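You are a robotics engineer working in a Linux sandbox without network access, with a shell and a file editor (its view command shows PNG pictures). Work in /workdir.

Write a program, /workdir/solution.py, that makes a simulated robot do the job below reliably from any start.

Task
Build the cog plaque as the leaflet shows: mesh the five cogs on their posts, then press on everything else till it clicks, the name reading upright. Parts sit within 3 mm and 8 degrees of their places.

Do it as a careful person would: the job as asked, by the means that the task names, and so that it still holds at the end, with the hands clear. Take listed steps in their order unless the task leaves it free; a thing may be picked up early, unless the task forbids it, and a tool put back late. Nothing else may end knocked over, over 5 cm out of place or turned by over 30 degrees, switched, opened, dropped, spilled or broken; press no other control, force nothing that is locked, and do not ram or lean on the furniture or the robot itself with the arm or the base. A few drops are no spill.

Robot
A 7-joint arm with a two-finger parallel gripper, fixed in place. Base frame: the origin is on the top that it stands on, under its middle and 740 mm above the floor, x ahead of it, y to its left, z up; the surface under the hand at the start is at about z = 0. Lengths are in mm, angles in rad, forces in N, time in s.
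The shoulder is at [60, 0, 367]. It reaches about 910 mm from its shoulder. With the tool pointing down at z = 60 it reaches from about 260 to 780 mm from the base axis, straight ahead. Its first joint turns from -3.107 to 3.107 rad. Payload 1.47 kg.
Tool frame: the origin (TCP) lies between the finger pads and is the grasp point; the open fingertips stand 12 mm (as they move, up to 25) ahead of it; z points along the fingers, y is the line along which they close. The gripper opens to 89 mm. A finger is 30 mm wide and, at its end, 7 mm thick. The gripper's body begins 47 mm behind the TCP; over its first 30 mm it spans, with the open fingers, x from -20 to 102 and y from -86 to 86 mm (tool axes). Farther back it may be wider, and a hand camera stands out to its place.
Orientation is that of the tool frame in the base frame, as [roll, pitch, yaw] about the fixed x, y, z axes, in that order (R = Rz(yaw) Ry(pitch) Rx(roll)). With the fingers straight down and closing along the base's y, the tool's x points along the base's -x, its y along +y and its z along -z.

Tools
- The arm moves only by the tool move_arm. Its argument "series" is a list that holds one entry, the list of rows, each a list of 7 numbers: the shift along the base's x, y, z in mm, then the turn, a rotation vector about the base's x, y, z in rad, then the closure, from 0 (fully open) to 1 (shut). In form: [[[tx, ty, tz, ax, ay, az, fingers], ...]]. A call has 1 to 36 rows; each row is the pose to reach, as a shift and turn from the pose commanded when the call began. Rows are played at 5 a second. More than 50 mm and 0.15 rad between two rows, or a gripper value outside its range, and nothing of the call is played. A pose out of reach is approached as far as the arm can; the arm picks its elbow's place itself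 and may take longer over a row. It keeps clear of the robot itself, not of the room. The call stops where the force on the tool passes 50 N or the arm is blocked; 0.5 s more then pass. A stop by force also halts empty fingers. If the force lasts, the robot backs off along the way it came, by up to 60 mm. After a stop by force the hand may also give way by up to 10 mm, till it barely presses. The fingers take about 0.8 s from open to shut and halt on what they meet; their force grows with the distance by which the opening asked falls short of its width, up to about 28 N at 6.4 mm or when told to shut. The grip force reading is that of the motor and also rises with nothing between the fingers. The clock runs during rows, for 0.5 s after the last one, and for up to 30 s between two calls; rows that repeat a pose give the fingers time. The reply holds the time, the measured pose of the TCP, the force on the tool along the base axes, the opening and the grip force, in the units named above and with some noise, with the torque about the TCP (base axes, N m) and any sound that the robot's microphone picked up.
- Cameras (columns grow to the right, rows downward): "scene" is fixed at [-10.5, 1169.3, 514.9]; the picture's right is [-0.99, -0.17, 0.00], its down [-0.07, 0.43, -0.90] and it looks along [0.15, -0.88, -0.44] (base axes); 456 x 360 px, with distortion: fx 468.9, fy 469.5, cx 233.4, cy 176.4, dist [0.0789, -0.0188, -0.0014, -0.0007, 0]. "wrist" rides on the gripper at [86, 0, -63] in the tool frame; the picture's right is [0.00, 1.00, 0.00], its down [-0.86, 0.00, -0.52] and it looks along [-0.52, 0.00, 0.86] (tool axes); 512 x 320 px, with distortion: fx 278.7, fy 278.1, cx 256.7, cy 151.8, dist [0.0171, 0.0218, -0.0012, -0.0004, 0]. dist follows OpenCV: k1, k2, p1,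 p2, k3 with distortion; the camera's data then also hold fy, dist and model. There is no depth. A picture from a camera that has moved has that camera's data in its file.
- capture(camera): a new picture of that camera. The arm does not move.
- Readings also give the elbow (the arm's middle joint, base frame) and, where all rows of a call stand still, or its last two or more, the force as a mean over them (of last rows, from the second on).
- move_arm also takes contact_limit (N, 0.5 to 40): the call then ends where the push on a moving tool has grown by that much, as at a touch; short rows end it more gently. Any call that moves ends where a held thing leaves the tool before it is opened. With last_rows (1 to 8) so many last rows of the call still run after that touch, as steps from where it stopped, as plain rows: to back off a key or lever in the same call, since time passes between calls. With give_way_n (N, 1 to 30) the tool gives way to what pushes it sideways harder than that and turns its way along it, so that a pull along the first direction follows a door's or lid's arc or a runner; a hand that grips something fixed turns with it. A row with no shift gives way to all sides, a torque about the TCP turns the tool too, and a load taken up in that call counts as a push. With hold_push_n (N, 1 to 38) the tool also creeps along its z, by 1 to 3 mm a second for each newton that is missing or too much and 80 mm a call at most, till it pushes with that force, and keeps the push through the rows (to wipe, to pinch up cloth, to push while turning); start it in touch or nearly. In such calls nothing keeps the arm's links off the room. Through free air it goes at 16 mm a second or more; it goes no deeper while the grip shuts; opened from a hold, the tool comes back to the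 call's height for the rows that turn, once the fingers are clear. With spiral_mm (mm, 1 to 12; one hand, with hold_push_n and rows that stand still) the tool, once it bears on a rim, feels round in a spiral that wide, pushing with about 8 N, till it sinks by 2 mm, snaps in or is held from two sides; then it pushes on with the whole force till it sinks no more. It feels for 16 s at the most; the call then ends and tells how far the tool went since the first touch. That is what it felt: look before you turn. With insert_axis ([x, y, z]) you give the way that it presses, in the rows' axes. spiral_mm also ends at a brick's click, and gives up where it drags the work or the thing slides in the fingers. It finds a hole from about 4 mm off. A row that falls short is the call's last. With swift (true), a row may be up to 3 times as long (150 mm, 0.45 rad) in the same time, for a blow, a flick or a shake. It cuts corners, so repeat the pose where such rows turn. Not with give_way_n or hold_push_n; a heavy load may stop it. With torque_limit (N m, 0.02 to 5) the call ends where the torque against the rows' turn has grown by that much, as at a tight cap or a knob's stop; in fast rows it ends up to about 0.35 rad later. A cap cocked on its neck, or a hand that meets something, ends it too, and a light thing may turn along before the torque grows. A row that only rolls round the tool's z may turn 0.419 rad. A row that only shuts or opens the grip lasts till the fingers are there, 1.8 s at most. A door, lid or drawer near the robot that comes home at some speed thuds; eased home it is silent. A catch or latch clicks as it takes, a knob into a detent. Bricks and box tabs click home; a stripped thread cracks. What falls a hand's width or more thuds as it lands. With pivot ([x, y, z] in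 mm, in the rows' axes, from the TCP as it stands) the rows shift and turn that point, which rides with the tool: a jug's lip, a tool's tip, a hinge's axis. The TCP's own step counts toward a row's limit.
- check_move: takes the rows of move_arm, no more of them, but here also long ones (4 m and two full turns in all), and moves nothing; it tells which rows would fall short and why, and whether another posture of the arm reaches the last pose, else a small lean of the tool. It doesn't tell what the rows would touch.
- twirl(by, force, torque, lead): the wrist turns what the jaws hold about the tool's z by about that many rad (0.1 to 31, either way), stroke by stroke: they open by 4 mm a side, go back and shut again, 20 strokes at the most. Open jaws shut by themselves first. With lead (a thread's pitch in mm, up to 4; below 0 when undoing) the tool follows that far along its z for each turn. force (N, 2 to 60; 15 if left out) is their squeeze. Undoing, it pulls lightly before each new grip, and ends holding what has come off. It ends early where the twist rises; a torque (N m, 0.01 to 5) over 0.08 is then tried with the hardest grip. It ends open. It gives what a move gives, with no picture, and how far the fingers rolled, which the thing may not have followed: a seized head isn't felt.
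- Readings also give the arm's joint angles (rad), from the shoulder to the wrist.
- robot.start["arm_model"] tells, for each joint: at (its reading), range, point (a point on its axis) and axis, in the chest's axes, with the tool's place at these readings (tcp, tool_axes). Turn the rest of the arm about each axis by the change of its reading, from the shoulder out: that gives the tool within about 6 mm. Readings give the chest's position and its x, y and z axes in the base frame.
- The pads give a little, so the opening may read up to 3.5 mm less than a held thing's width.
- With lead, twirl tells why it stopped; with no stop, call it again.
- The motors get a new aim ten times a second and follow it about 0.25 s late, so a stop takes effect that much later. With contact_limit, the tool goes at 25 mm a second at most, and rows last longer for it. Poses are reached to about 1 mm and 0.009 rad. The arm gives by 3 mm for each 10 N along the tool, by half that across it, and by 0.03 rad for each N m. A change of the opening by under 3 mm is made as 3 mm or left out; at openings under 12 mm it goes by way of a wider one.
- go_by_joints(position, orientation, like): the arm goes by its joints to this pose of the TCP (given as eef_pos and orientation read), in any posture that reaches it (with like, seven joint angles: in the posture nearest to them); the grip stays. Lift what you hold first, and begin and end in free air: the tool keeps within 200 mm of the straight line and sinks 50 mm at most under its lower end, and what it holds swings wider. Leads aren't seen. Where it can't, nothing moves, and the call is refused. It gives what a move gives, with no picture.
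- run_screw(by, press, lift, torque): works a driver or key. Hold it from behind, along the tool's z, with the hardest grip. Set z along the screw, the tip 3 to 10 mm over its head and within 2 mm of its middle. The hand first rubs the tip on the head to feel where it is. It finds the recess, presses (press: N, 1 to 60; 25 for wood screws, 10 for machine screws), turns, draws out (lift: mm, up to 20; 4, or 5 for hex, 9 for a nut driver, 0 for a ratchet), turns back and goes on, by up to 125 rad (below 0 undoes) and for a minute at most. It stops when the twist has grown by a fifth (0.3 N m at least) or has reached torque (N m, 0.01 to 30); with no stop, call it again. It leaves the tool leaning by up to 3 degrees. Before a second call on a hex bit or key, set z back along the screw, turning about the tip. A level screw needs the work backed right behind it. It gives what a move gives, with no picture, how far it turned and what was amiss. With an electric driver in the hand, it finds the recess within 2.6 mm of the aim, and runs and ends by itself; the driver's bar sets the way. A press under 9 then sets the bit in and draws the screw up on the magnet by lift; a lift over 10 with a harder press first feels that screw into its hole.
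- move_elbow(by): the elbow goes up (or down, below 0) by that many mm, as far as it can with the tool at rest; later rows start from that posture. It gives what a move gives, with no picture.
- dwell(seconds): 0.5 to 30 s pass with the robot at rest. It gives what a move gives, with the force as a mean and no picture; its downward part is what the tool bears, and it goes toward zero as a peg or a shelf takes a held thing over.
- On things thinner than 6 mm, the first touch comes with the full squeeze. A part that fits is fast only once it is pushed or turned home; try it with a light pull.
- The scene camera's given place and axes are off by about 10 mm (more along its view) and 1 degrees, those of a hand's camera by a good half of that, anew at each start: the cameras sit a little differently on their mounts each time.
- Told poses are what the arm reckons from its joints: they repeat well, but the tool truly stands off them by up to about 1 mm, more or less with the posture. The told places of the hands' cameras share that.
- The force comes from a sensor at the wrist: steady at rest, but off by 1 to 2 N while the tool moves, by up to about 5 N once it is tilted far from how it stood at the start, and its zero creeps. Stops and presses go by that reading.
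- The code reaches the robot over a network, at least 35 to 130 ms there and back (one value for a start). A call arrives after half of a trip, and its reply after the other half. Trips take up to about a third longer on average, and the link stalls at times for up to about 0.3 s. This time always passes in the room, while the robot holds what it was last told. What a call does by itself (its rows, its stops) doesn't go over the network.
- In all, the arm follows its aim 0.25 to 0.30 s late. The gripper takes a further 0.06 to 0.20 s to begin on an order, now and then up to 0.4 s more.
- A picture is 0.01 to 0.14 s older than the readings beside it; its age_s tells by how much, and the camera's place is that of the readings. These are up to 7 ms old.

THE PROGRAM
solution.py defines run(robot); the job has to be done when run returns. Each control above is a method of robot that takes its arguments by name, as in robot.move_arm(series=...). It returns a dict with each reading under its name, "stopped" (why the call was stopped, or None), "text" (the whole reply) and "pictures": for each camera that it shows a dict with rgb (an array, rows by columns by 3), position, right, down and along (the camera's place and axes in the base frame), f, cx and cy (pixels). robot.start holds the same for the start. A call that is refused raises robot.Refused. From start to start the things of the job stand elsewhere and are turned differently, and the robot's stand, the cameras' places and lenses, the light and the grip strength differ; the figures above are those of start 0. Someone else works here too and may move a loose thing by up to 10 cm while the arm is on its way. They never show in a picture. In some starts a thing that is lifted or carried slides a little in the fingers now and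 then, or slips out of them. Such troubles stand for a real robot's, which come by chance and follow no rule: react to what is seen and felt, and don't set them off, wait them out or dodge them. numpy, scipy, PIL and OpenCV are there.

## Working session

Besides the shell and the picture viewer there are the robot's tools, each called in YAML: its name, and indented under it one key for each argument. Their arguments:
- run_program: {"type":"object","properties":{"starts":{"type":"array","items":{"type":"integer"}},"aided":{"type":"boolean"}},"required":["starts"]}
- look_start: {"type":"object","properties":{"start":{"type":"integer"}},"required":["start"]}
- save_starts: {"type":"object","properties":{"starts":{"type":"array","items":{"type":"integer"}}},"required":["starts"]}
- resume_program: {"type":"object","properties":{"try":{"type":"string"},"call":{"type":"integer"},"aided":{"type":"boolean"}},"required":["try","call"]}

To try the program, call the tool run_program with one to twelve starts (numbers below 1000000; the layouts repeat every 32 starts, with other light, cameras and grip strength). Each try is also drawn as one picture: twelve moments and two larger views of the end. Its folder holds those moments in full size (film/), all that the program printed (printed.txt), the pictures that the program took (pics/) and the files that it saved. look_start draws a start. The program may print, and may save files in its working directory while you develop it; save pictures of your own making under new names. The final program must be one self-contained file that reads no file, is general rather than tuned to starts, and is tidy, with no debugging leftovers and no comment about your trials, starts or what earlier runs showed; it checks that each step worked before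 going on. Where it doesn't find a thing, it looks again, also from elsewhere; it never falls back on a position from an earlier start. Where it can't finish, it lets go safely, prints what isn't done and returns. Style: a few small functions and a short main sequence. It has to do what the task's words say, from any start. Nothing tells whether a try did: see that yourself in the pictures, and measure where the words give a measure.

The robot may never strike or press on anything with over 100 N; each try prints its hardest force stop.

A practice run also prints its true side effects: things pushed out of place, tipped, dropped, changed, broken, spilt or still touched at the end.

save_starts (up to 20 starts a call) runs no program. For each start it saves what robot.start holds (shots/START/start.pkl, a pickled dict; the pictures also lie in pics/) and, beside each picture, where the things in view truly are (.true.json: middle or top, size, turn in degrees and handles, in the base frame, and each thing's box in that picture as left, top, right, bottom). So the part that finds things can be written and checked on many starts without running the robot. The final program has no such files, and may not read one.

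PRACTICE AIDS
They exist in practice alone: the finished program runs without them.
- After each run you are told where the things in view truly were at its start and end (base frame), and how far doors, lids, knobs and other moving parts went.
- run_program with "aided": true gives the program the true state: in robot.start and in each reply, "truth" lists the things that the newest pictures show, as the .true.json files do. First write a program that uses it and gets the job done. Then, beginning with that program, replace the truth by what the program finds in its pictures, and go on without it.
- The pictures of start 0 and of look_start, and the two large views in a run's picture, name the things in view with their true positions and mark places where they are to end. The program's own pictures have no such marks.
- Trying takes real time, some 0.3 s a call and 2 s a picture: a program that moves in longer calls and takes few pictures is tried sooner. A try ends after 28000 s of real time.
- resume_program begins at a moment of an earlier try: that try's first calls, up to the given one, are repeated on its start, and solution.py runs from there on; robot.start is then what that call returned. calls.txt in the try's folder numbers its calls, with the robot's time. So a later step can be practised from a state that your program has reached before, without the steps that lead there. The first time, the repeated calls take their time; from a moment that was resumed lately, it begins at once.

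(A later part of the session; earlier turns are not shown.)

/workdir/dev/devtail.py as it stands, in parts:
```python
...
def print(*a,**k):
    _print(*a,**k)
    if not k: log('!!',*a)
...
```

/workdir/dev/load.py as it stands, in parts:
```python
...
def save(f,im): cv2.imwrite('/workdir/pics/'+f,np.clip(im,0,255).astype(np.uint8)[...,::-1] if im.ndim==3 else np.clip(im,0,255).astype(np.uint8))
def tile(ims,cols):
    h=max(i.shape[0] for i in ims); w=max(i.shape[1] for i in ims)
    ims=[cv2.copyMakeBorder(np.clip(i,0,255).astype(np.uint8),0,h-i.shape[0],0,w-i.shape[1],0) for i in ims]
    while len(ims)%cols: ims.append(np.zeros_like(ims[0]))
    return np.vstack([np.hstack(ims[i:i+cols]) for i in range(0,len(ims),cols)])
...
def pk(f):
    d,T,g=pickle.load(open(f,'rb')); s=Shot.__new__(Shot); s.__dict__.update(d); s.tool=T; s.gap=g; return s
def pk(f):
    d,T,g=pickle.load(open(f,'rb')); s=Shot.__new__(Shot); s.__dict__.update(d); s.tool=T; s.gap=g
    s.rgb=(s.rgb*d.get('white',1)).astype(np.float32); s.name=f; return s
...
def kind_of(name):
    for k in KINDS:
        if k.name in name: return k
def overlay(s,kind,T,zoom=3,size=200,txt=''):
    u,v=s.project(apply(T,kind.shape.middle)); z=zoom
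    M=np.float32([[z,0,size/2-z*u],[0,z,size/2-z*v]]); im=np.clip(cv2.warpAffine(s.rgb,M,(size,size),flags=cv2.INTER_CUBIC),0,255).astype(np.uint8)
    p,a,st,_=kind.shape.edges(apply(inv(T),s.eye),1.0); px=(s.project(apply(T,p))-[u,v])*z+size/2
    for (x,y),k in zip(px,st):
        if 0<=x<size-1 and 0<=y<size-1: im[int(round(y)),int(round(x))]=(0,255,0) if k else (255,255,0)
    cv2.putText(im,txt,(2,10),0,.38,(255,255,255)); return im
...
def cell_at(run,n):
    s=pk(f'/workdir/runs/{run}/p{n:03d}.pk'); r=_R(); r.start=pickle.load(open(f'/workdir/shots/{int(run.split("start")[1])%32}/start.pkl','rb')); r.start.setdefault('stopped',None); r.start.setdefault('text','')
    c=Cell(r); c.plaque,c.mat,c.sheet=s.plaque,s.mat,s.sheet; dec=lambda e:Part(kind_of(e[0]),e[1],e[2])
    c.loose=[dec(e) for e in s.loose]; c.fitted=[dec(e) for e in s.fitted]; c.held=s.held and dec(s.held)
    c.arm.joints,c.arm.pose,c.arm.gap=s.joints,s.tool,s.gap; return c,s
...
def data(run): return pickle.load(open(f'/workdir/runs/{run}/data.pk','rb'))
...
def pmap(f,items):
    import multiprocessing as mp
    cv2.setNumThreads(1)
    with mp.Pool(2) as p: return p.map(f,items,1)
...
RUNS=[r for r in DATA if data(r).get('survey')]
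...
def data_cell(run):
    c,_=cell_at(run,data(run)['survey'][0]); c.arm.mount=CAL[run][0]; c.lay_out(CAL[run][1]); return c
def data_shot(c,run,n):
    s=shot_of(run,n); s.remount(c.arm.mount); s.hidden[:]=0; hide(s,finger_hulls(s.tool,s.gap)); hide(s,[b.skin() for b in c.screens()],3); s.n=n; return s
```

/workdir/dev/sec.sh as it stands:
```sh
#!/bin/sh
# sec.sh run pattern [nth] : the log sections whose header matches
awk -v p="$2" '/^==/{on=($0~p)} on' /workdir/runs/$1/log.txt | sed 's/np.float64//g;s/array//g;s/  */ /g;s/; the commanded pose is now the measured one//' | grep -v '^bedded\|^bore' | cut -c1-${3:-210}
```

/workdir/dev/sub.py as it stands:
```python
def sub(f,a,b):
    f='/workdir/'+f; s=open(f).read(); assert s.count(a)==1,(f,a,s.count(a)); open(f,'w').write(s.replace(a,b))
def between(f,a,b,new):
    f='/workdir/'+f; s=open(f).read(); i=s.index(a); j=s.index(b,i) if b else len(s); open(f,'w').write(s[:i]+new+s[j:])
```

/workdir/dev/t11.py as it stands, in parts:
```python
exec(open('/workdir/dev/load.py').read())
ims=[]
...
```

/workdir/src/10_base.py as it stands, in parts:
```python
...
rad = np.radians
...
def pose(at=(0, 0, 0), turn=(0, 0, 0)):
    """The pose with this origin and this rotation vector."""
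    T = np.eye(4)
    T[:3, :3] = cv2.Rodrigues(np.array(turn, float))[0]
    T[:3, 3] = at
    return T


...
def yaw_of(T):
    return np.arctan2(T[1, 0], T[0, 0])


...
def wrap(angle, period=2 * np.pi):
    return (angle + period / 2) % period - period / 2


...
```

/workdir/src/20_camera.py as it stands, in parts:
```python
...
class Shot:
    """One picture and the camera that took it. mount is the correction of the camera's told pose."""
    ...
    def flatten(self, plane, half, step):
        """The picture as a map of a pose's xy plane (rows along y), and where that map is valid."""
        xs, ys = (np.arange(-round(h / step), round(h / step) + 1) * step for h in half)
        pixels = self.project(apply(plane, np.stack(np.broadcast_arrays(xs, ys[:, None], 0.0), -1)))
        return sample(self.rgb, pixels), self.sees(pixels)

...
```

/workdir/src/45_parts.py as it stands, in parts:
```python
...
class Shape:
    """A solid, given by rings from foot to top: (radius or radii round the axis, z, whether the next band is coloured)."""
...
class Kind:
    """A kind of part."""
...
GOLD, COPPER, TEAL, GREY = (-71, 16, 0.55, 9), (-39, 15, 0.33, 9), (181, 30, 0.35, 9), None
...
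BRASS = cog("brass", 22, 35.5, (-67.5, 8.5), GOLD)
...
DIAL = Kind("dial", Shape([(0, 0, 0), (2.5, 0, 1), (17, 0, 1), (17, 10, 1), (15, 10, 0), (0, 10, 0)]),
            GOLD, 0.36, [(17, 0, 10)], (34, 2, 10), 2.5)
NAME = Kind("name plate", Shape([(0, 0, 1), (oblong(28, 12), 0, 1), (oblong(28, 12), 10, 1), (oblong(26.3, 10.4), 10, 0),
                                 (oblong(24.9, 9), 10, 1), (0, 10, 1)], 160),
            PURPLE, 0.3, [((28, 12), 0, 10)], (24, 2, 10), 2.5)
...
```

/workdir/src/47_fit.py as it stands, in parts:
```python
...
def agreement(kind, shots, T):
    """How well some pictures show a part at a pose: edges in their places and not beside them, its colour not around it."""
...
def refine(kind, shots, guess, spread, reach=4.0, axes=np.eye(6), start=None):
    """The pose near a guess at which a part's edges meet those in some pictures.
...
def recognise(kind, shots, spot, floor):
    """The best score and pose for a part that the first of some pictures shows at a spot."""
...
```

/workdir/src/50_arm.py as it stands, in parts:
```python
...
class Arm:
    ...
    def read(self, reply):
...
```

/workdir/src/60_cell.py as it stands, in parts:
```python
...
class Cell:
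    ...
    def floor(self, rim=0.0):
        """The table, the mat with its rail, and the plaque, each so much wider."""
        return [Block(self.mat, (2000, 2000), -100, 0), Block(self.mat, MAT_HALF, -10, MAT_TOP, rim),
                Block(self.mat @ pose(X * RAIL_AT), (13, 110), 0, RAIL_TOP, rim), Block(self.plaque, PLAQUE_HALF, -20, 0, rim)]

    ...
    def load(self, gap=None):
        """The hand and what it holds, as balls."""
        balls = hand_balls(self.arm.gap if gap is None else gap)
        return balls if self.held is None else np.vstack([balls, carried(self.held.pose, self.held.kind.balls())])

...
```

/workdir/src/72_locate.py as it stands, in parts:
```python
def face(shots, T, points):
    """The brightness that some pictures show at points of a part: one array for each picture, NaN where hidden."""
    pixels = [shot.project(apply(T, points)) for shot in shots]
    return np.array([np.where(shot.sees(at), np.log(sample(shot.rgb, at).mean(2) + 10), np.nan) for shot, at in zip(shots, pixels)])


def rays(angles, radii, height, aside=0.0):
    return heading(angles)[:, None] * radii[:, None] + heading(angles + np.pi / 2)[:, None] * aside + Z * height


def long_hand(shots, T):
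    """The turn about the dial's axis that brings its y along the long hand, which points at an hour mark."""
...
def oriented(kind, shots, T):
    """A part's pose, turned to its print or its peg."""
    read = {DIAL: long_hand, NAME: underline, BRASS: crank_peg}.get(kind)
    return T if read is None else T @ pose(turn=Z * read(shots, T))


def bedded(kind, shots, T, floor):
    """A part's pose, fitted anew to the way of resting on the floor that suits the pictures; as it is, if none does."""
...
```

```bash
cd /workdir; cat > dev/trk.py <<'E'
import pickle,glob,sys,numpy as np
run,name=sys.argv[1:3]; last=None
for f in sorted(glob.glob(f'/workdir/runs/{run}/p*.pk')):
    d,T,g=pickle.load(open(f,'rb'))
    ts=[(np.round(t['centre']).astype(int).tolist(),round(t['yaw']),t['tilt']) for t in d['truth'] if name in t['name']]
    if ts and ts!=last: print(f[-7:-3],round(d['t']),ts); last=ts
E
python3 dev/trk.py 025_start33 brass;python3 dev/trk.py 025_start37 brass; dev/sec.sh 025_start33 'steel' 300; dev/sec.sh 025_start37 'cog' 200 | grep -v '^marks\|^last\|^short\|^exam'
```

```text
p001 9 [([359, 467, 15], 158, 0)]
p021 133 [([287, 343, 71], -90, 1)]
p022 149 [([287, 341, 33], -76, 0)]
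p062 486 [([287, 342, 33], -75, 0)]
p089 775 [([287, 341, 33], -75, 0)]
p116 1088 [([287, 342, 33], -75, 0)]
p001 8 [([349, 575, 15], -90, 0)]
p021 127 [([287, 443, 72], -90, 0)]
p022 142 [([287, 441, 33], -82, 0)]
p027 185 [([287, 442, 33], -80, 0)]
p042 302 [([287, 441, 33], -80, 0)]
p059 419 [([287, 442, 33], -79, 0)]
p122 1061 [([288, 442, 33], -79, 0)]
== steel cog (-24.6, 33) 149.3
examine 23 [(0.51), (0.04)] tilt 1
examine 34 [(0.5), (0.47)] tilt 1
at [355.9 595.2 15.1] tilt 0 yaw 11.7 key [ 0. -170.4] [ 0. -0. 32.7] 16 28 direct err [-1.1 -0.8 0.1] tilt 0/0 yaw 12/155
last look 36 0.44 [-0.4 0.2 0. ] err [-1.4 -0.6 0.1] tilt 0/0 yaw 11/155
short 0.2 shut t 238.0 [355.2 595.3 39.7] F [-0.7 -0.1 0.4] gap 14.8 22.7 
in hand 37 0.36 [ 0.5 0.2 -0.1] [-0.1 1.2 4.6] err [-0.6 -1.6 -0.3] tilt 1/1 yaw 69/-147
marks [0.1 0.5 0.3 0.3 0.3 0.4 0.4 0.3 0.2]
engage beside 0.7 above -1.4 [ -0.7 -0. -25.4 -0.7 -1. -0.1] t 254.8 [309.6 297.9 57.6] F [-0.7 -0.3 3.4] gap 14.8 22.8 ['the tool went since the first touch: [-0.8, -0.6, -0.2]', 'stopped in row 3: it sank and bears again, or is held from two sides']
after 38 0.36 [-0.2 -0.1 0. 0. 0. 1. ]
== brass cog (-67.5, 8.5) 72.8
at [349.3 575.4 15. ] tilt 0 yaw -89.9 key [ 0. -170.4] [-0. 0. 32.7] 16 28 direct err [0.3 0.4 0. ] tilt 0/0 yaw -90/-90
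in hand 21 0.58 [-0.4 0.3 0. ] [ 0.2 -0.1 0.2] err [ 0.7 -0.3 0. ] tilt 0/0 yaw -90/-90
engage beside 0.8 above -0.8 [ 0.8 0.2 -24.8 0.5 1.2 -0.1] t 138.5 [287.2 441.9 57.7] F [-0.2 -0.4 3.2] gap 14.7 27.5 ['the tool went since the first touch: [-0.3, -1.0, -0.3]', 'stopped in row 3: it 
after 22 0.24 [-0.4 -0.3 -0.1 -0.2 -0.1 -5.8]
== steel cog (-24.6, 33) 142.0
at [345. 749.3 14.8] tilt 0 yaw 40.4 key [ -30. -124.3] [18. -0. 32.6] 16 28 direct err [ 0. 0.3 -0.2] tilt 0/0 yaw 40/76
in hand 26 0.33 [ 0.3 0.3 -0.2] [ 0.2 1.5 -0.3] err [ 0.2 0.2 -0.6] tilt 2/0 yaw -72/-37
engage beside 0.8 above -1.6 [ 0.6 -0.5 -25.6 0.7 0.4 -0. ] t 181.5 [310.5 401.1 60.5] F [ 1. -1.1 3. ] gap 16.1 28.2 ['the tool went since the first touch: [0.1, -0.7, -0.2]', 'stopped in row 3: it s
after 27 0.31 [-0.5 -0.7 -0.1 0. -0. -0.6]
== copper cog (6.8, 5) 185.0
at [264. 649.2 15. ] tilt 0 yaw 19.9 key [ 0. -170.4] [ 0. 0. 32.7] 16 28 direct err [0. 0.2 0. ] tilt 0/0 yaw 20/168
in hand 31 0.53 [ 0.2 0.2 -0. ] [-0.1 0.1 -8.1] err [ 0.1 -0.5 0.1] tilt 0/0 yaw -69/79
engage beside 0.2 above -1.2 [ -0.1 0.2 -25.2 0.7 0.1 -0.3] t 219.2 [283.5 368.5 56.9] F [-0.3 0.3 3.5] gap 14.7 28.2 ['the tool went since the first touch: [-0.5, -0.5, -0.1]', 'stopped in row 3: it 
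after 32 0.54 [-0.3 0.4 0.1 -0.1 -0. -0.3]
== teal cog (42.3, 31.8) 222.8
at [257.1 565.2 15. ] tilt 0 yaw 9.1 key [ 0. -170.4] [-0. 0. 32.7] 16 28 direct err [0.1 0.2 0. ] tilt 0/0 yaw 9/-21
in hand 36 0.46 [0.1 0.2 0.1] [ 0. -0.6 -0.1] err [0. 0.3 0.3] tilt 1/0 yaw -26/-56
engage beside 0.9 above -0.9 [ -0.7 -0.5 -24.9 -0.5 0.6 -0.1] t 251.8 [310.1 333.2 57.1] F [-1. -0. 1.9] gap 16.1 28.2 ['the tool went since the first touch: [0.0, -0.4, -23.1]', 'stopped in row 3: it
after 37 0.55 [-0.9 -0.1 -0.1 0. -0.1 0.6]
== iron cog (77.6, 9.3) 255.3
at [145.6 748.4 14.5] tilt 13 yaw 1.0 key [ 15. -128.6] [-12.1 -0. 33.8] 16 28 direct err [0.6 0.4 0.5] tilt 13/14 yaw 1/144
in hand 41 0.25 [0.3 0.2 0. ] [-0. -0.5 7.8] err [ 0.6 -0.8 0.1] tilt 1/1 yaw -48/96
engage beside 0.8 above -1.5 [ 0.1 -0.8 -25.5 1.2 -0.4 -0.1] t 298.7 [288. 299.8 60.1] F [0. 0.1 3.6] gap 14.7 27.9 ['the tool went since the first touch: [-1.2, -0.5, -0.3]', 'stopped in row 3: it sa
after 42 0.33 [-0.5 -0.6 0. -0.1 -0. 0.7]
```

```bash
cd /workdir; cat > dev/or_make.py <<'E'
exec(open('/workdir/dev/load.py').read())
import re
def log(*a): pass
def fit(k,A,B,t,floor,seated=False):
    if seated:
        T=pose(np.subtract(t['centre'],Z*8.5),Z*rad(t['yaw']))
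        return refine(k,[A,B],T,[1,1,0.5,.005,.005,.1],2)
    sc,T=recognise(k,[A,B],np.array(t['centre']),floor)
    T=refine(k,[A,B],T,[3,3,3,.15,.15,.2],1.5); return bedded(k,[A,B],T,floor)
def one(run):
    out=[]
    if run in RUNS:
        for t,a,b in data(run)['close']:
            k=kind_of(t['name'])
            if k in (BRASS,DIAL,NAME) and 'leaflet' not in t['name']:
                c=data_cell(run); A,B=data_shot(c,run,a),data_shot(c,run,b); out.append((run,a,k.name,A,B,fit(k,A,B,t,c.floor()),t['yaw']))
    else:
        head=None; seen=set()
        for l in open(f'/workdir/runs/{run}/log.txt'):
            if l.startswith('=='): head=l
            m=re.match(r'(examine|crank) (\d+)',l)
            if not m: continue
            k=BRASS if m[1]=='crank' else kind_of(head); a=int(m[2])
            if k not in (BRASS,DIAL,NAME) or (k,m[1]) in seen: continue
            c,A=cell_at(run,a); B=pk(f'/workdir/runs/{run}/p{a+1:03d}.pk'); ts=[t for t in A.truth+B.truth if k.name in t['name'] and 'leaflet' not in t['name']]
            if ts: seen.add((k,m[1])); out.append((run,a,k.name,A,B,fit(k,A,B,ts[0],c.floor(),m[1]=='crank'),ts[0]['yaw']))
    res=[]
    for run,a,kn,A,B,T,y in out:
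        ds=[]
        for s in (A,B):
            d={k:v for k,v in s.__dict__.items() if k in('rgb','told','focal','middle','dist','size','hidden','pose','eye')}; d['rgb']=d['rgb'].astype(np.float16); ds.append(d)
        res.append((run,a,kn,ds,T,y))
    return res
more=[os.path.basename(r) for r in sorted(glob.glob('/workdir/runs/02[5-9]*')+glob.glob('/workdir/runs/03*'))]
res=sum(pmap(one,RUNS+more),[]); pickle.dump(res,open('/workdir/dev/or.pk','wb')); print(len(res))
E
time python3 dev/or_make.py
cat > dev/or_lib.py <<'E'
exec(open('/workdir/dev/load.py').read())
def cases(kind):
    for run,a,kn,ds,T,y in pickle.load(open('/workdir/dev/or.pk','rb')):
        if kn==kind.name:
            ss=[]
            for d in ds:
                s=Shot.__new__(Shot); s.__dict__.update(d); s.rgb=s.rgb.astype(np.float32); s.layers={}; ss.append(s)
            yield run,a,ss,T,rad(y)
E
cat > dev/t12.py <<'E'
exec(open('/workdir/dev/or_lib.py').read())
for k in (BRASS,DIAL,NAME):
    es=[(run,a,round(np.degrees(wrap(yaw_of(oriented(k,ss,T))-y))),round(agreement(k,ss,T),2)) for run,a,ss,T,y in cases(k)]
    print(k.name,len(es),[e for e in es if abs(e[2])>2])
ims=[]
for run,a,ss,T,y in cases(DIAL):
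    T=T@pose(Z*10,Z*(y-yaw_of(T)))
    ims+=[s.flatten(T,(18,18),0.33)[0][::-1] for s in ss]
save('a.png',tile(ims,14))
E
python3 dev/t12.py
```

```text
52
brass cog 24 [('025_start40', 18, 49, np.float64(0.55)), ('025_start40', 49, 49, np.float64(0.51)), ('025_start43', 18, 49, np.float64(0.58)), ('025_start43', 43, 49, np.float64(0.57)), ('025_start44', 18, 49, np.float64(0.59)), ('025_start44', 46, 49, np.float64(0.6))]
dial 12 [('025_start35', 240, -119, np.float64(0.45))]
name plate 16 []
real	0m17.731s
user	0m30.040s
sys	0m0.654s
```

View /workdir/pics/a.png

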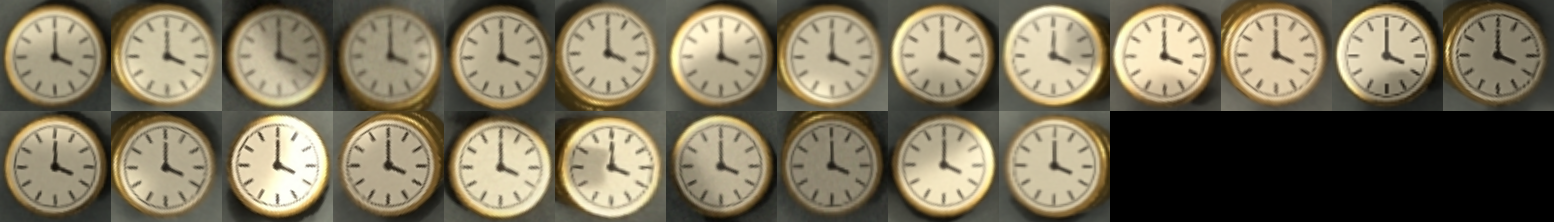

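```bash
cd /workdir; cat > dev/t12.py <<'E'
exec(open('/workdir/dev/or_lib.py').read())
PEG=Kind("peg",Shape([(0,0,1),(2.5,0,1),(2.5,7,1),(0,7,1)]),GOLD,0,[],(),0)
ims=[]
for run,a,ss,T,y in cases(BRASS):
    T=T@pose(turn=Z*round(wrap(y-yaw_of(T))/(2*np.pi/22))*2*np.pi/22)
    angles=np.arange(22)*2*np.pi/22
    spokes=(angles[:,None]+np.arange(6)*np.pi/3).ravel()
    on,l,r=(face(ss,T,rays(spokes,np.arange(13,21.0),5.5,aside)) for aside in (0,-3,3))
    ridge=np.nanmean(np.minimum(on-l,on-r).reshape(len(ss),22,-1),axis=(0,2))[:11]
    pg=np.array([agreement(PEG,ss,T@pose(turn=Z*an)@pose([24,0,6])) for an in angles])
    along = np.concatenate([face(ss, T, rays(angles[[0,11]], np.arange(17, 26.6, 0.5), 6, aside)) for aside in (-1.5, 0, 1.5)])
    uneven = np.nanmean(abs(np.diff(along[..., ::2], 2, axis=2)), axis=(0, 2))
    print(run,a,'ridge',round(ridge[0],2),round(ridge[1:].max(),2),'peg',pg[[0,11]],round(pg[1:].max(),2),'uneven',uneven)
    for s in ss:
        im=overlay(s,PEG,T@pose([24,0,6]),5,128); ims.append(im)
save('a.png',tile(ims,12))
E
python3 dev/t12.py
```

```text
025_start33 18 ridge 0.54 -0.03 peg [0.37 0.08] 0.08 uneven [0.21 0.02]
025_start33 54 ridge 0.33 -0.03 peg [ 0.03 -0.06] -0.06 uneven [0.08 0.02]
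025_start34 18 ridge 0.55 -0.05 peg [0.31 0.11] 0.11 uneven [0.17 0.03]
025_start34 43 ridge 0.54 -0.05 peg [0.01 0.14] 0.14 uneven [0.2  0.03]
025_start35 18 ridge 0.47 -0.04 peg [0.05 0.05] 0.11 uneven [0.22 0.05]
025_start35 43 ridge 0.49 -0.04 peg [0.03 0.17] 0.17 uneven [0.27 0.05]
025_start36 18 ridge 0.52 -0.04 peg [0.07 0.11] 0.11 uneven [0.21 0.02]
025_start36 46 ridge 0.38 -0.03 peg [-0.05 -0.04] -0.04 uneven [0.1  0.02]
025_start37 18 ridge 0.53 -0.04 peg [0.11 0.1 ] 0.1 uneven [0.23 0.03]
025_start37 43 ridge 0.52 -0.04 peg [0.03 0.13] 0.13 uneven [0.22 0.05]
025_start40 18 ridge 0.27 -0.03 peg [-0.01 -0.07] -0.03 uneven [0.18 0.03]
025_start40 49 ridge 0.3 -0.03 peg [-0.04 -0.06] -0.05 uneven [0.24 0.09]
025_start41 18 ridge 0.56 -0.05 peg [0.08 0.12] 0.12 uneven [0.32 0.08]
025_start41 43 ridge 0.57 -0.05 peg [0.06 0.12] 0.12 uneven [0.34 0.15]
025_start43 18 ridge 0.3 -0.03 peg [ 0.02 -0.03] -0.03 uneven [0.14 0.05]
025_start43 43 ridge 0.37 -0.03 peg [ 0.04 -0.03] 0.0 uneven [0.29 0.06]
025_start44 18 ridge 0.5 -0.04 peg [0.07 0.09] 0.1 uneven [0.29 0.06]
025_start44 46 ridge 0.34 -0.02 peg [ 0.03 -0.06] -0.03 uneven [0.26 0.06]
025_start45 18 ridge 0.47 -0.05 peg [0.1  0.07] 0.11 uneven [0.22 0.05]
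025_start45 43 ridge 0.33 -0.02 peg [ 0.02 -0.09] -0.0 uneven [0.18 0.05]
025_start49 18 ridge 0.52 -0.03 peg [0.08 0.1 ] 0.1 uneven [0.26 0.04]
025_start49 43 ridge 0.54 -0.04 peg [0.07 0.12] 0.12 uneven [0.23 0.07]
025_start51 18 ridge 0.49 -0.04 peg [0.12 0.08] 0.08 uneven [0.25 0.03]
025_start51 43 ridge 0.51 -0.03 peg [0.05 0.07] 0.07 uneven [0.21 0.03]
```

View /workdir/pics/a.png

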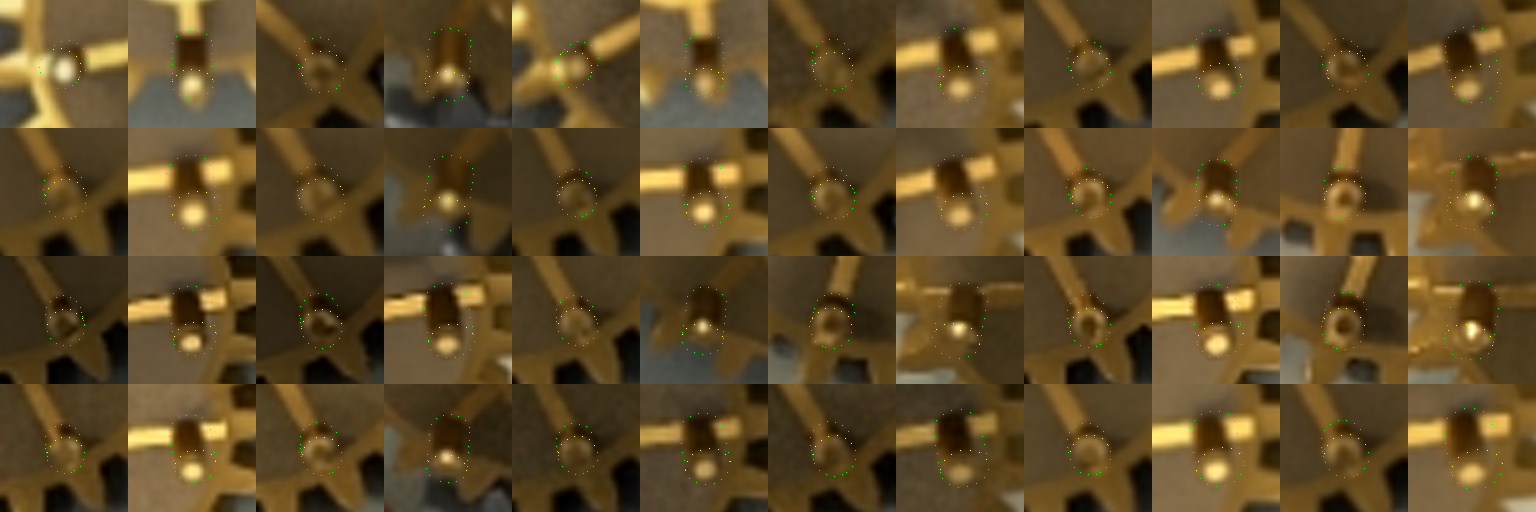

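```bash
cd /workdir; cat dev/sub.py; python3 - <<'E'
exec(open('/workdir/dev/sub.py').read())
between('src/72_locate.py','def long_hand','def underline','''def long_hand(shots, T):
    """The turn about the dial's axis that brings its y along the long hand: at an hour mark, 113 degrees before the short one."""
    angles = rad(np.arange(360))
    hands, marks = (np.nanmean(face(shots, T, rays(angles, np.arange(low, high, 0.5), 10)), axis=(0, 2))
                    for low, high in ((4, 8.6), (11, 13.1)))
    hands, marks = (np.nan_to_num(np.nanmedian(light) - light) for light in (hands, marks))
    hands, marks = (dark - ndimage.median_filter(dark, 61, mode="wrap") for dark in (hands, marks))
    hands = ndimage.gaussian_filter1d(hands, 5, mode="wrap")
    hand = angles[np.argmax(np.minimum(hands, np.roll(hands, 113)))]
    return hand + wrap(np.angle(marks @ np.exp(12j * angles)) / 12 - hand, np.pi / 6) - np.pi / 2


''')
between('src/72_locate.py','    spokes = [(angles','    along = ','''    spokes = (angles[:11, None] + np.arange(6) * np.pi / 3).ravel()
    on, left, right = (face(shots, T, rays(spokes, np.arange(13, 21.0), 5.5, aside)) for aside in (0, 3, -3))
    ridge = np.nanmean((on - np.maximum(left, right)).reshape(len(shots), 11, -1), axis=(0, 2))
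    pair = np.argmax(np.nan_to_num(ridge, nan=-1)) + np.array([0, 11])
''')
E
cat > dev/t12.py <<'E'
exec(open('/workdir/dev/or_lib.py').read())
for k in (BRASS,DIAL,NAME):
    for dx in (0,0.8):
        es=[(run,a,round(np.degrees(wrap(yaw_of(oriented(k,ss,T@pose([dx,-dx/2,0])))-y)))) for run,a,ss,T,y in cases(k)]
        print(k.name,len(es),[e for e in es if abs(e[2])>2])
for run,a,ss,T,y in cases(NAME):
    T=oriented(NAME,ss,T)
    lines = np.stack(np.broadcast_arrays(np.linspace(-19, 19, 39), np.array([-7, 7.0])[:, None], 10.0), -1)
    print(np.nanpercentile(face(ss, T, lines), 30, axis=2)@[1,-1],end=' ')
E
python3 dev/t12.py
```

```text
def sub(f,a,b):
    f='/workdir/'+f; s=open(f).read(); assert s.count(a)==1,(f,a,s.count(a)); open(f,'w').write(s.replace(a,b))
def between(f,a,b,new):
    f='/workdir/'+f; s=open(f).read(); i=s.index(a); j=s.index(b,i) if b else len(s); open(f,'w').write(s[:i]+new+s[j:])
brass cog 24 []
brass cog 24 []
dial 12 []
dial 12 []
name plate 16 []
name plate 16 []
[0.66 0.51] [0.72 0.39] [0.54 0.87] [0.66 0.33] [0.59 0.74] [0.58 0.7 ] [0.64 0.78] [0.61 1.05] [0.67 0.6 ] [0.58 0.34] [0.7  0.66] [0.61 0.63] [0.6  0.68] [0.59 0.77] [0.79 0.75] [0.66 0.72] 
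```

```bash
cd /workdir; dev/sec.sh 025_start41 'pin' 250 | grep -v '^marks\|^exam' | head -75
```

```text
== pearl pin (-116, -70) 633.1
at [ 29.7 -265. 7.7] tilt 91 yaw 56.8 key [ 91. -175.3] [-12.7 -0. 22. ] 15 27 stage err [-0.3 -0. 0.7] tilt 91/91
last look 80 0.54 [ 0.5 -0.5 -0.1] err [ 0.1 -0.5 0.6] tilt 91/91
short -0.1 shut t 658.1 [ 24.8 -266.8 29. ] F [0.2 0.1 0. ] gap 14.7 24.6 
in hand 81 0.44 [ 0.5 -0. 0.3] [-0. 2.4 0.1] err [-0.3 -0.7 0.1] tilt 88/90
set down -0.7 t 666.9 [ 164.1 -358.6 35.6] F [0.1 0. 0.2] gap 14.7 25.2 ["stopped in row 10: the force on the tool changed by as much as was asked; the commanded pose now lies on the row's line, as far along as the tool got"]
== pearl pin (-116, -70) 669.2
at [ 161.6 -356.9 13.7] tilt 91 yaw 68.5 key [ 84. -124.9] [-24.7 -0. 22. ] 15 27 direct err [-0.4 0.1 -0.3] tilt 91/91
last look 84 0.48 [ 0.2 -0.7 -0.1] err [-0.2 -0.6 -0.4] tilt 91/91
short -0.4 shut t 686.0 [ 165.4 -372.3 32.4] F [-0.1 -0.2 -0. ] gap 14.7 25.1 
in hand 85 0.64 [-0.8 0.1 -0. ] [ 0.1 -0.3 -0.1] err [-0.7 0.5 0.8] tilt 11/11
engage beside 1.7 above 0.7 [-0.3 -0.4 -7.4 -0.1 -0.7 -0.2] t 698.8 [ 540.3 -194.1 42.9] F [-0.3 1.4 2.3] gap 14.7 24.5 ['the tool went since the first touch: [-0.5, 2.1, -6.7]', 'stopped in row 3: it sank and bears again, or is held from two sides']
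before press 86 0.6 [-0.3 -1.3 -1.1 -3.8 1.6 -0. ]
touch -1.5 t 713.5 [ 540.5 -209. 59.5] F [0. 0.1 0.1] gap 0.0 19.7 ["stopped in row 5: the force on the tool changed by as much as was asked; the commanded pose now lies on the row's line, as far along as the tool got"]
push 8 t 714.7 [ 541.4 -209.9 58.6] F [-0.8 0.4 5.9] gap 0.0 19.2 
push 14 t 715.9 [ 542. -210.1 58.2] F [-3.1 1.5 12.7] gap 0.0 19.2 
push 21 t 717.1 [ 542. -209.8 57.8] F [-7.4 3.6 20.4] gap 0.0 19.2 ['heard: snap']
== pearl pin (-116, 70) 718.3
at [ 181. -449.5 7.7] tilt 91 yaw -144.3 key [ 78. -81.8] [-24.5 0. 25.9] 15 27 direct err [-1. 1.5 0.7] tilt 91/91
last look 89 0.49 [ 0. 1.7 -0.1] err [-0.9 3.2 0.6] tilt 91/91
short -0.2 shut t 740.8 [ 178. -430.4 27.5] F [ 0.2 -0.4 0.3] gap 14.7 25.1 
in hand 90 0.53 [-0.6 0. 0. ] [0. 0.1 0.1] err [-0.9 -0.6 1.9] tilt 11/10
plaque again [ 0.2 -0.2 -0.4 0. 0. -0.1]
in hand 92 0.63 [-0.7 0.5 0.1] [ 0. 1.3 -0.1] err [-0.7 1.1 2.6] tilt 10/10
engage beside 2.5 above 2.6 [-1.5 0.1 -5.8 0.2 -0.4 -0.3] t 768.0 [ 545.8 -334.6 47.9] F [0.7 1.3 2.5] gap 14.7 25.0 ['the tool went since the first touch: [1.2, 2.4, -6.4]', 'stopped in row 3: it sank and bears again, or is held from two sides']
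before press 93 0.58 [-0.2 -1. -1.7 -4.1 1.5 -0.1]
touch -1.5 t 780.0 [ 539.4 -348.7 59.5] F [ 0.3 -0.2 0.3] gap 0.0 20.0 ["stopped in row 5: the force on the tool changed by as much as was asked; the commanded pose now lies on the row's line, as far along as the tool got"]
push 8 t 781.2 [ 540.1 -349.4 58.5] F [-1. 0.8 5.9] gap 0.0 18.4 
push 14 t 782.4 [ 541. -350. 58.3] F [-3.8 3. 13. ] gap 0.0 19.1 
push 21 t 783.6 [ 541.4 -350.3 58.1] F [-6.1 4.8 19.8] gap 0.0 19.1 
push 28 t 784.8 [ 542.1 -351. 58.1] F [-8.6 6.5 26.6] gap 0.0 19.1 
push 35 t 786.0 [ 543. -351.4 58.4] F [-11.4 8.3 33.8] gap 0.0 19.0 
!! the pearl pin does not click; trying again
== pearl pin (-116, 70) 787.2
refused [-0.5 0.2 0. 2.8 2.1 -0.4 -0.2] [-1.1 -0.1 0. 3.1 1.3 0.1 1.1]
at [ 112.4 -211.2 13.7] tilt 91 yaw -8.5 key [-106. -91.4] [21.3 -0. 19.7] 15 21 stage err [-0.6 0.8 -0.3] tilt 91/91
last look 96 0.49 [-0.4 0.4 -0.1] err [-0.8 1.2 -0.5] tilt 91/91
short -0.5 shut t 815.5 [ 117.5 -206.1 37. ] F [ 0.1 -0.2 -0.1] gap 14.7 24.6 
in hand 97 0.54 [-0.8 0.2 -0.2] [0. 2.4 0.1] err [ 0.1 0.8 -0.2] tilt 92/91
set down -0.4 t 824.4 [ 165.5 -357.1 37.8] F [ 0.2 -0.2 0.1] gap 14.7 24.4 ["stopped in row 9: the force on the tool changed by as much as was asked; the commanded pose now lies on the row's line, as far along as the tool got"]
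== pearl pin (-116, 70) 827.0
at [ 163. -357.1 13.7] tilt 91 yaw -100.8 key [ 84. -124.9] [-24.7 -0. 22. ] 15 27 direct err [-0. 0.9 0.7] tilt 91/91
last look 100 0.49 [ 0.6 0. -0.1] err [0.6 1. 0.6] tilt 91/91
short -0.4 shut t 845.4 [ 178.3 -356.3 32.6] F [ 0.3 -0. 0.7] gap 14.7 24.8 
refused [-1.2 0.3 0. 2.5 -0.4 0.3 -0.9] [-0.2 0.7 0. 1.6 -1.2 1.6 2.3]
in hand 101 0.52 [-0.3 0.1 0.1] [-0. 1. 0.1] err [-0.5 -0. 1.3] tilt 10/11
engage beside 5.6 above 16.1 [-5.9 3.3 7.1 -0.1 -1.2 0.7] t 867.4 [ 550.6 -334.6 58. ] F [ 0.8 -0.1 4.4] gap 14.7 24.9 ['the tool went since the first touch: [4.5, 2.3, -7.1]', 'stopped in row 3: it sank and bears again, or is held from two sides']
in hand 102 0.42 [-1.1 0.3 -0.8] [-0. -6.8 -0.1] err [-1.8 -0.9 0.1] tilt 19/30
engage beside 9.4 above 16.1 [-10.5 2.4 6.3 -0.4 6. -1. ] t 880.9 [ 552.3 -331. 57.3] F [0.8 0.9 4.6] gap 14.7 25.2 ['the tool went since the first touch: [5.0, 6.3, -5.0]', 'stopped in row 3: it sank and bears again, or is held from two sides']
!! the pearl pin does not find its place; trying again
in hand 103 0.34 [-0.2 -0.1 0.2] [0. 1.5 0.1] err [-0.7 -0. -1.2] tilt 82/109
set down -0.2 t 893.1 [ 167.7 -371.4 32.6] F [0.3 0. 0.2] gap 14.7 24.6 ["stopped in row 10: the force on the tool changed by as much as was asked; the commanded pose now lies on the row's line, as far along as the tool got"]
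== pearl pin (-116, 70) 895.8
at [ 162.9 -358.4 15.9] tilt 121 yaw 106.9 key [ 136. -169.1] [-17.9 -0. 11.5] 15 27 stage err [-1.1 -0.4 0.9] tilt 121/121
last look 106 0.41 [ 0.6 -0.1 -0.1] err [-0.2 -0.5 0.9] tilt 121/121
short -0.5 shut t 916.0 [ 170.1 -360.8 36.9] F [ 0.6 -0.3 -0. ] gap 14.7 24.9 
in hand 107 0.55 [-0.8 0.2 -0. ] [-0. -0.1 -0. ] err [-0.8 0.2 0.4] tilt 90/90
set down 0.3 t 925.2 [ 168.8 -354.1 35.2] F [ 0.4 -0.6 -0.2] gap 14.7 24.7 ["stopped in row 9: the force on the tool changed by as much as was asked; the commanded pose now lies on the row's line, as far along as the tool got"]
== pearl pin (-116, 70) 927.9
at [ 162.1 -357.6 13.7] tilt 91 yaw 23.6 key [ 84. -124.9] [-24.7 -0. 22. ] 15 27 direct err [-0.9 0.4 -0.3] tilt 91/91
last look 110 0.47 [-0.6 0. -0.1] err [-1.5 0.3 -0.3] tilt 91/91
short -0.4 shut t 951.2 [ 148.7 -365.8 32.6] F [ 0.4 -0.1 0.8] gap 14.7 25.2 
in hand 111 0.50 [-0.3 0.1 0.1] [-0. 1. 0.] err [-0.7 0. 1.3] tilt 10/12
engage beside 7.9 above 16.8 [ 2.2 -6.8 9.4 0.4 -1.3 -3.5] t 967.9 [ 539.2 -337.8 59.2] F [-1.2 0.4 4.4] gap 14.7 25.2 ['the tool went since the first touch: [-7.7, -0.6, -6.6]', 'stopped in row 3: it sank and bears again, or is held from two sides']
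in hand 112 0.60 [-1. 0.2 -0.4] [ 0.1 -3.7 0.1] err [-0.7 -0.7 0.5] tilt 15/21
engage beside 7.7 above 16.0 [-3.9 -7.3 7.4 0.1 2.4 -4. ] t 980.6 [ 542.3 -332.6 57.9] F [-1.1 0.5 4.5] gap 14.7 24.4 ['the tool went since the first touch: [-3.7, 4.8, -6.6]', 'stopped in row 3: it sank and bears again, or is held from two sides']
!! the pearl pin does not find its place; trying again
in hand 113 0.48 [-1.1 -0.4 -0.5] [ 0.2 -4. 0.4] err [ 0.2 -0. 0.1] tilt 90/96
set down -0.5 t 992.6 [ 167.1 -370.8 33.4] F [ 0.6 -0.2 0.2] gap 14.7 25.1 ["stopped in row 10: the force on the tool changed by as much as was asked; the commanded pose now lies on the row's line, as far along as the tool got"]
== pearl pin (-116, 70) 995.0
at [ 162.8 -356.3 13.7] tilt 91 yaw 43.8 key [ 84. -124.9] [-24.7 -0. 22. ] 15 27 direct err [-0.2 -0.3 0.7] tilt 91/91
last look 116 0.47 [ 0.3 -0.9 -0.1] err [-0. -1.2 0.6] tilt 91/91
short -0.2 shut t 1012.2 [ 167.6 -372. 32.7] F [ 0.5 -0.7 -0.1] gap 14.7 25.0 
refused [-1.3 0.4 -0. 2.4 0. 0.5 -0. ] [-0.2 0.7 0. 1.6 -1.2 1.5 2.3]
in hand 117 0.52 [-0.4 0.1 0.1] [ 0.1 1.2 -0.2] err [-0.5 0.2 1.5] tilt 10/11
```

```bash
cd /workdir; for r in runs/025*; do echo $r; dev/sec.sh ${r#runs/} 'pin' 400 | awk '/^engage/{printf "\n  %s %s %s %s %s", $1,$2,$3,$4,$5; if($0~/snap/) printf " SNAP"} /^before press/{printf " | bp"; for(i=4;i<=NF;i++) printf " %s",$i} /^touch/{printf " | touch %s",$2; if($0~/snap/) printf " SNAP"} /^push/{if($0~/snap/ || $2==35){printf " | %s", $2; if($0~/snap/) printf " SNAP"; match($0,/F \[[^]]*\]/); printf " %s", substr($0,RSTART,RLENGTH)}}' | head -6; echo; done; python3 dev/trk.py 025_start41 pin | sed -n '1,200p' | awk '$1>="p086" && $1<="p103"'
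```

```text
runs/025_start33

  engage beside 1.8 above -1.1 SNAP
  engage beside 1.7 above -0.6 SNAP
  engage beside 2.6 above 0.9 | bp 0.59 [-1.3 1.7 -0.3 2.5 3. 0.1] | touch -1.7 | 14 SNAP F [-2.8 -1.8 12.8]
  engage beside 2.2 above 1.3 SNAP
runs/025_start34

  engage beside 1.9 above 1.6 | bp 0.56 [-0.4 -2.2 -0.3 -6. 4.7 0. ] | touch -0.5 | 14 SNAP F [-4.8 2.1 12.3]
  engage beside 1.7 above 1.3 SNAP
  engage beside 1.1 above 0.0 SNAP
  engage beside 2.0 above 0.7 SNAP
runs/025_start35

  engage beside 0.7 above -0.5 | bp 0.6 [ 0.2 -1.6 -0.3 -6. 0.1 -0. ] | touch 1.7 SNAP
runs/025_start36

  engage beside 1.7 above 2.5 | bp 0.55 [-0.3 -2. -0.4 -6.5 2.8 0.1] | touch -0.4 | 8 SNAP F [-0.3 -1. 6.9]
  engage beside 1.4 above 0.0 SNAP
  engage beside 2.1 above 1.1 | bp 0.64 [-1.7 1.3 -1.2 3.4 3.8 0.1] | touch -0.5 | 8 SNAP F [-0.8 -0.5 6.8]
  engage beside 2.2 above 0.7 | bp 0.58 [-1. 1.7 -1.3 4.2 3.4 -0.1] | touch -0.5 | 14 SNAP F [-0.2 -2.5 12.6]
runs/025_start37

  engage beside 1.4 above 0.1 SNAP
  engage beside 1.5 above 0.2 | bp 0.58 [ 1.1 -2.2 -0.1 -6.3 1.4 0. ] | touch -1.1 | 35 F [ -8.2 -12.1 34.1]
  engage beside 7.6 above 15.5
  engage beside 5.9 above 15.7
  engage beside 6.3 above 17.5

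runs/025_start40

  engage beside 1.3 above -0.7 SNAP
  engage beside 1.5 above 1.0 | bp 0.64 [ 0.7 -1.7 -1.2 -6.1 1.3 0. ] | touch -1.6 | 21 SNAP F [-6.8 4.2 20. ]
  engage beside 2.9 above 1.1 | bp 0.67 [-1.6 0.9 -1.8 3.3 3.2 0.2] | touch -1.3 | 8 SNAP F [-1. 1.4 7. ]
  engage beside 1.7 above 1.3
runs/025_start41

  engage beside 1.7 above 0.7 | bp 0.6 [-0.3 -1.3 -1.1 -3.8 1.6 -0. ] | touch -1.5 | 21 SNAP F [-7.4 3.6 20.4]
  engage beside 2.5 above 2.6 | bp 0.58 [-0.2 -1. -1.7 -4.1 1.5 -0.1] | touch -1.5 | 35 F [-11.4 8.3 33.8]
  engage beside 5.6 above 16.1
  engage beside 9.4 above 16.1
  engage beside 7.9 above 16.8

runs/025_start43

  engage beside 1.9 above 1.7 | bp 0.6 [ 0.1 -2. -0.8 -6.1 2.7 -0.1] | touch -0.8 SNAP
  engage beside 0.7 above -1.2 SNAP
  engage beside 2.2 above -0.0 SNAP
  engage beside 1.6 above 0.5 SNAP
runs/025_start44

  engage beside 1.4 above 1.8 | bp 0.63 [ 0.1 -1.7 -0.8 -5.6 1.4 0. ] | touch -0.1 | 14 SNAP F [-4.5 -1.3 13.2]
  engage beside 0.9 above -0.2 SNAP
  engage beside 2.1 above 2.0 | bp 0.63 [-1.3 1.6 -0.7 1.2 1.4 -0.2] | touch 0.1 | 21 SNAP F [-7.3 2.5 20.6]
  engage beside 1.6 above 2.2 | bp 0.64 [-1. 1.4 -0.6 1.5 2.7 -0.1] | touch -0.1 | 14 SNAP F [-3.1 1.1 12.2]
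runs/025_start45

  engage beside 1.6 above 1.1 | bp 0.6 [ 0. -1.9 -0.5 -6. 2.7 0.1] | touch -0.9 SNAP
  engage beside 1.6 above 0.2 | bp 0.62 [ 0.9 -1.6 -0.5 -5.4 -0.2 0.1] | touch -0.9 | 28 SNAP F [-12.6 -2.1 27.1]
  engage beside 1.8 above -0.5 SNAP
  engage beside 2.8 above 1.0 | bp 0.65 [ 0.2 -1. -2.1 -3. -1.8 -0. ] | touch -0.7 | 14 SNAP F [-3.7 0.7 12.2]
runs/025_start49

  engage beside 1.8 above -0.3 SNAP
  engage beside 1.8 above 1.4 | bp 0.57 [ 0.9 -1.6 -0.9 -6.1 0.2 -0. ] | touch -1.4 | 35 F [-14.5 -3.4 34. ]
  engage beside 1.0 above 1.5 | bp 0.61 [-0.1 -1.9 -0.3 -6. 1.1 0. ] | touch -1.2 SNAP
  engage beside 3.0 above 1.2 | bp 0.63 [-1.2 0.4 -1.6 2. 2.1 -0.1] | touch -1.5 | 14 SNAP F [-3.2 -0.7 13.4]
  engage beside 2.2 above 0.5 | bp 0.61 [-1.6 0.7 -1.7 1.8 4.5 0. ] | touch -1.3 SNAP
runs/025_start51

  engage beside 1.8 above -0.5 SNAP
  engage beside 1.5 above -0.1 SNAP
  engage beside 3.6 above 0.8
  engage beside 2.5 above 1.1 | bp 0.59 [-1.4 1.2 -1.3 3.2 2.3 -0.1] | touch -1.3 | 14 SNAP F [-1.8 -1.9 13.5]
p086 710 [([418, -284, 51], -177, 0), ([491, -287, 51], -172, 0), ([383, -310, 51], -158, 0), ([449, -312, 51], -172, 0), ([347, -287, 51], 43, 0), ([113, -212, 14], 12, 91), ([541, -209, 24], 81, 0), ([182, -451, 7], -170, 91), ([107, -383, 14], -3, 91)]
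p087 722 [([418, -284, 51], -177, 0), ([491, -287, 51], -172, 0), ([383, -310, 51], -158, 0), ([449, -312, 51], -172, 0), ([347, -287, 51], 43, 0), ([113, -212, 14], 12, 91), ([541, -209, 23], 81, 0), ([182, -451, 7], -170, 91), ([107, -383, 14], -3, 91)]
p090 749 [([418, -284, 51], -177, 0), ([491, -287, 51], -172, 0), ([383, -310, 51], -158, 0), ([449, -312, 51], -172, 0), ([347, -287, 51], 43, 0), ([113, -212, 14], 12, 91), ([541, -209, 23], 81, 0), ([542, -348, 44], 107, 10), ([107, -383, 14], -3, 91)]
p091 760 [([418, -284, 51], -177, 0), ([491, -287, 51], -172, 0), ([383, -310, 51], -158, 0), ([449, -312, 51], -172, 0), ([347, -287, 51], 43, 0), ([113, -212, 14], 12, 91), ([541, -209, 23], 81, 0), ([425, -216, 113], -8, 46), ([107, -383, 14], -3, 91)]
p092 764 [([418, -284, 51], -177, 0), ([491, -287, 51], -172, 0), ([383, -310, 51], -158, 0), ([449, -312, 51], -172, 0), ([347, -287, 51], 43, 0), ([113, -212, 14], 12, 91), ([541, -209, 23], 81, 0), ([539, -352, 43], -33, 10), ([107, -383, 14], -3, 91)]
p093 777 [([418, -284, 51], -177, 0), ([491, -288, 51], -172, 0), ([383, -310, 51], -158, 0), ([449, -312, 51], -172, 0), ([347, -287, 51], 43, 0), ([113, -212, 14], 12, 91), ([541, -209, 23], 81, 0), ([540, -349, 24], -33, 0), ([107, -383, 14], -3, 91)]
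p094 795 [([419, -284, 51], -177, 0), ([492, -288, 51], -172, 0), ([383, -310, 51], -158, 0), ([449, -312, 51], -172, 0), ([347, -287, 51], 43, 0), ([113, -212, 14], 12, 91), ([541, -209, 23], 81, 0), ([541, -349, 23], -30, 0), ([107, -383, 14], -3, 91)]
p097 821 [([419, -284, 51], -177, 0), ([492, -288, 51], -172, 0), ([383, -310, 51], -158, 0), ([449, -312, 51], -172, 0), ([347, -287, 51], 43, 0), ([164, -358, 45], -81, 91), ([541, -209, 23], 81, 0), ([541, -349, 23], -30, 0), ([107, -383, 14], -3, 91)]
p098 830 [([419, -284, 51], -177, 0), ([492, -288, 51], -172, 0), ([383, -310, 51], -158, 0), ([449, -312, 51], -172, 0), ([347, -287, 51], 43, 0), ([163, -358, 13], -83, 91), ([541, -209, 23], 81, 0), ([541, -349, 23], -30, 0), ([107, -383, 14], -3, 91)]
p101 856 [([419, -284, 51], -177, 0), ([492, -288, 51], -172, 0), ([383, -310, 51], -158, 0), ([449, -312, 51], -172, 0), ([347, -287, 51], 43, 0), ([540, -351, 46], 73, 11), ([541, -209, 23], 81, 0), ([541, -349, 23], -30, 0), ([107, -383, 14], -3, 91)]
p102 870 [([419, -284, 51], -177, 0), ([492, -288, 51], -172, 0), ([383, -310, 51], -158, 0), ([449, -312, 51], -172, 0), ([347, -287, 51], 43, 0), ([540, -351, 46], 70, 30), ([541, -209, 23], 81, 0), ([541, -349, 23], -30, 0), ([107, -383, 14], -3, 91)]
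p103 890 [([419, -284, 51], -177, 0), ([492, -288, 51], -172, 0), ([383, -310, 51], -158, 0), ([449, -312, 51], -172, 0), ([347, -287, 51], 43, 0), ([165, -357, 46], -89, 109), ([541, -210, 23], 81, 0), ([541, -350, 23], -31, 0), ([107, -383, 14], -3, 91)]
```

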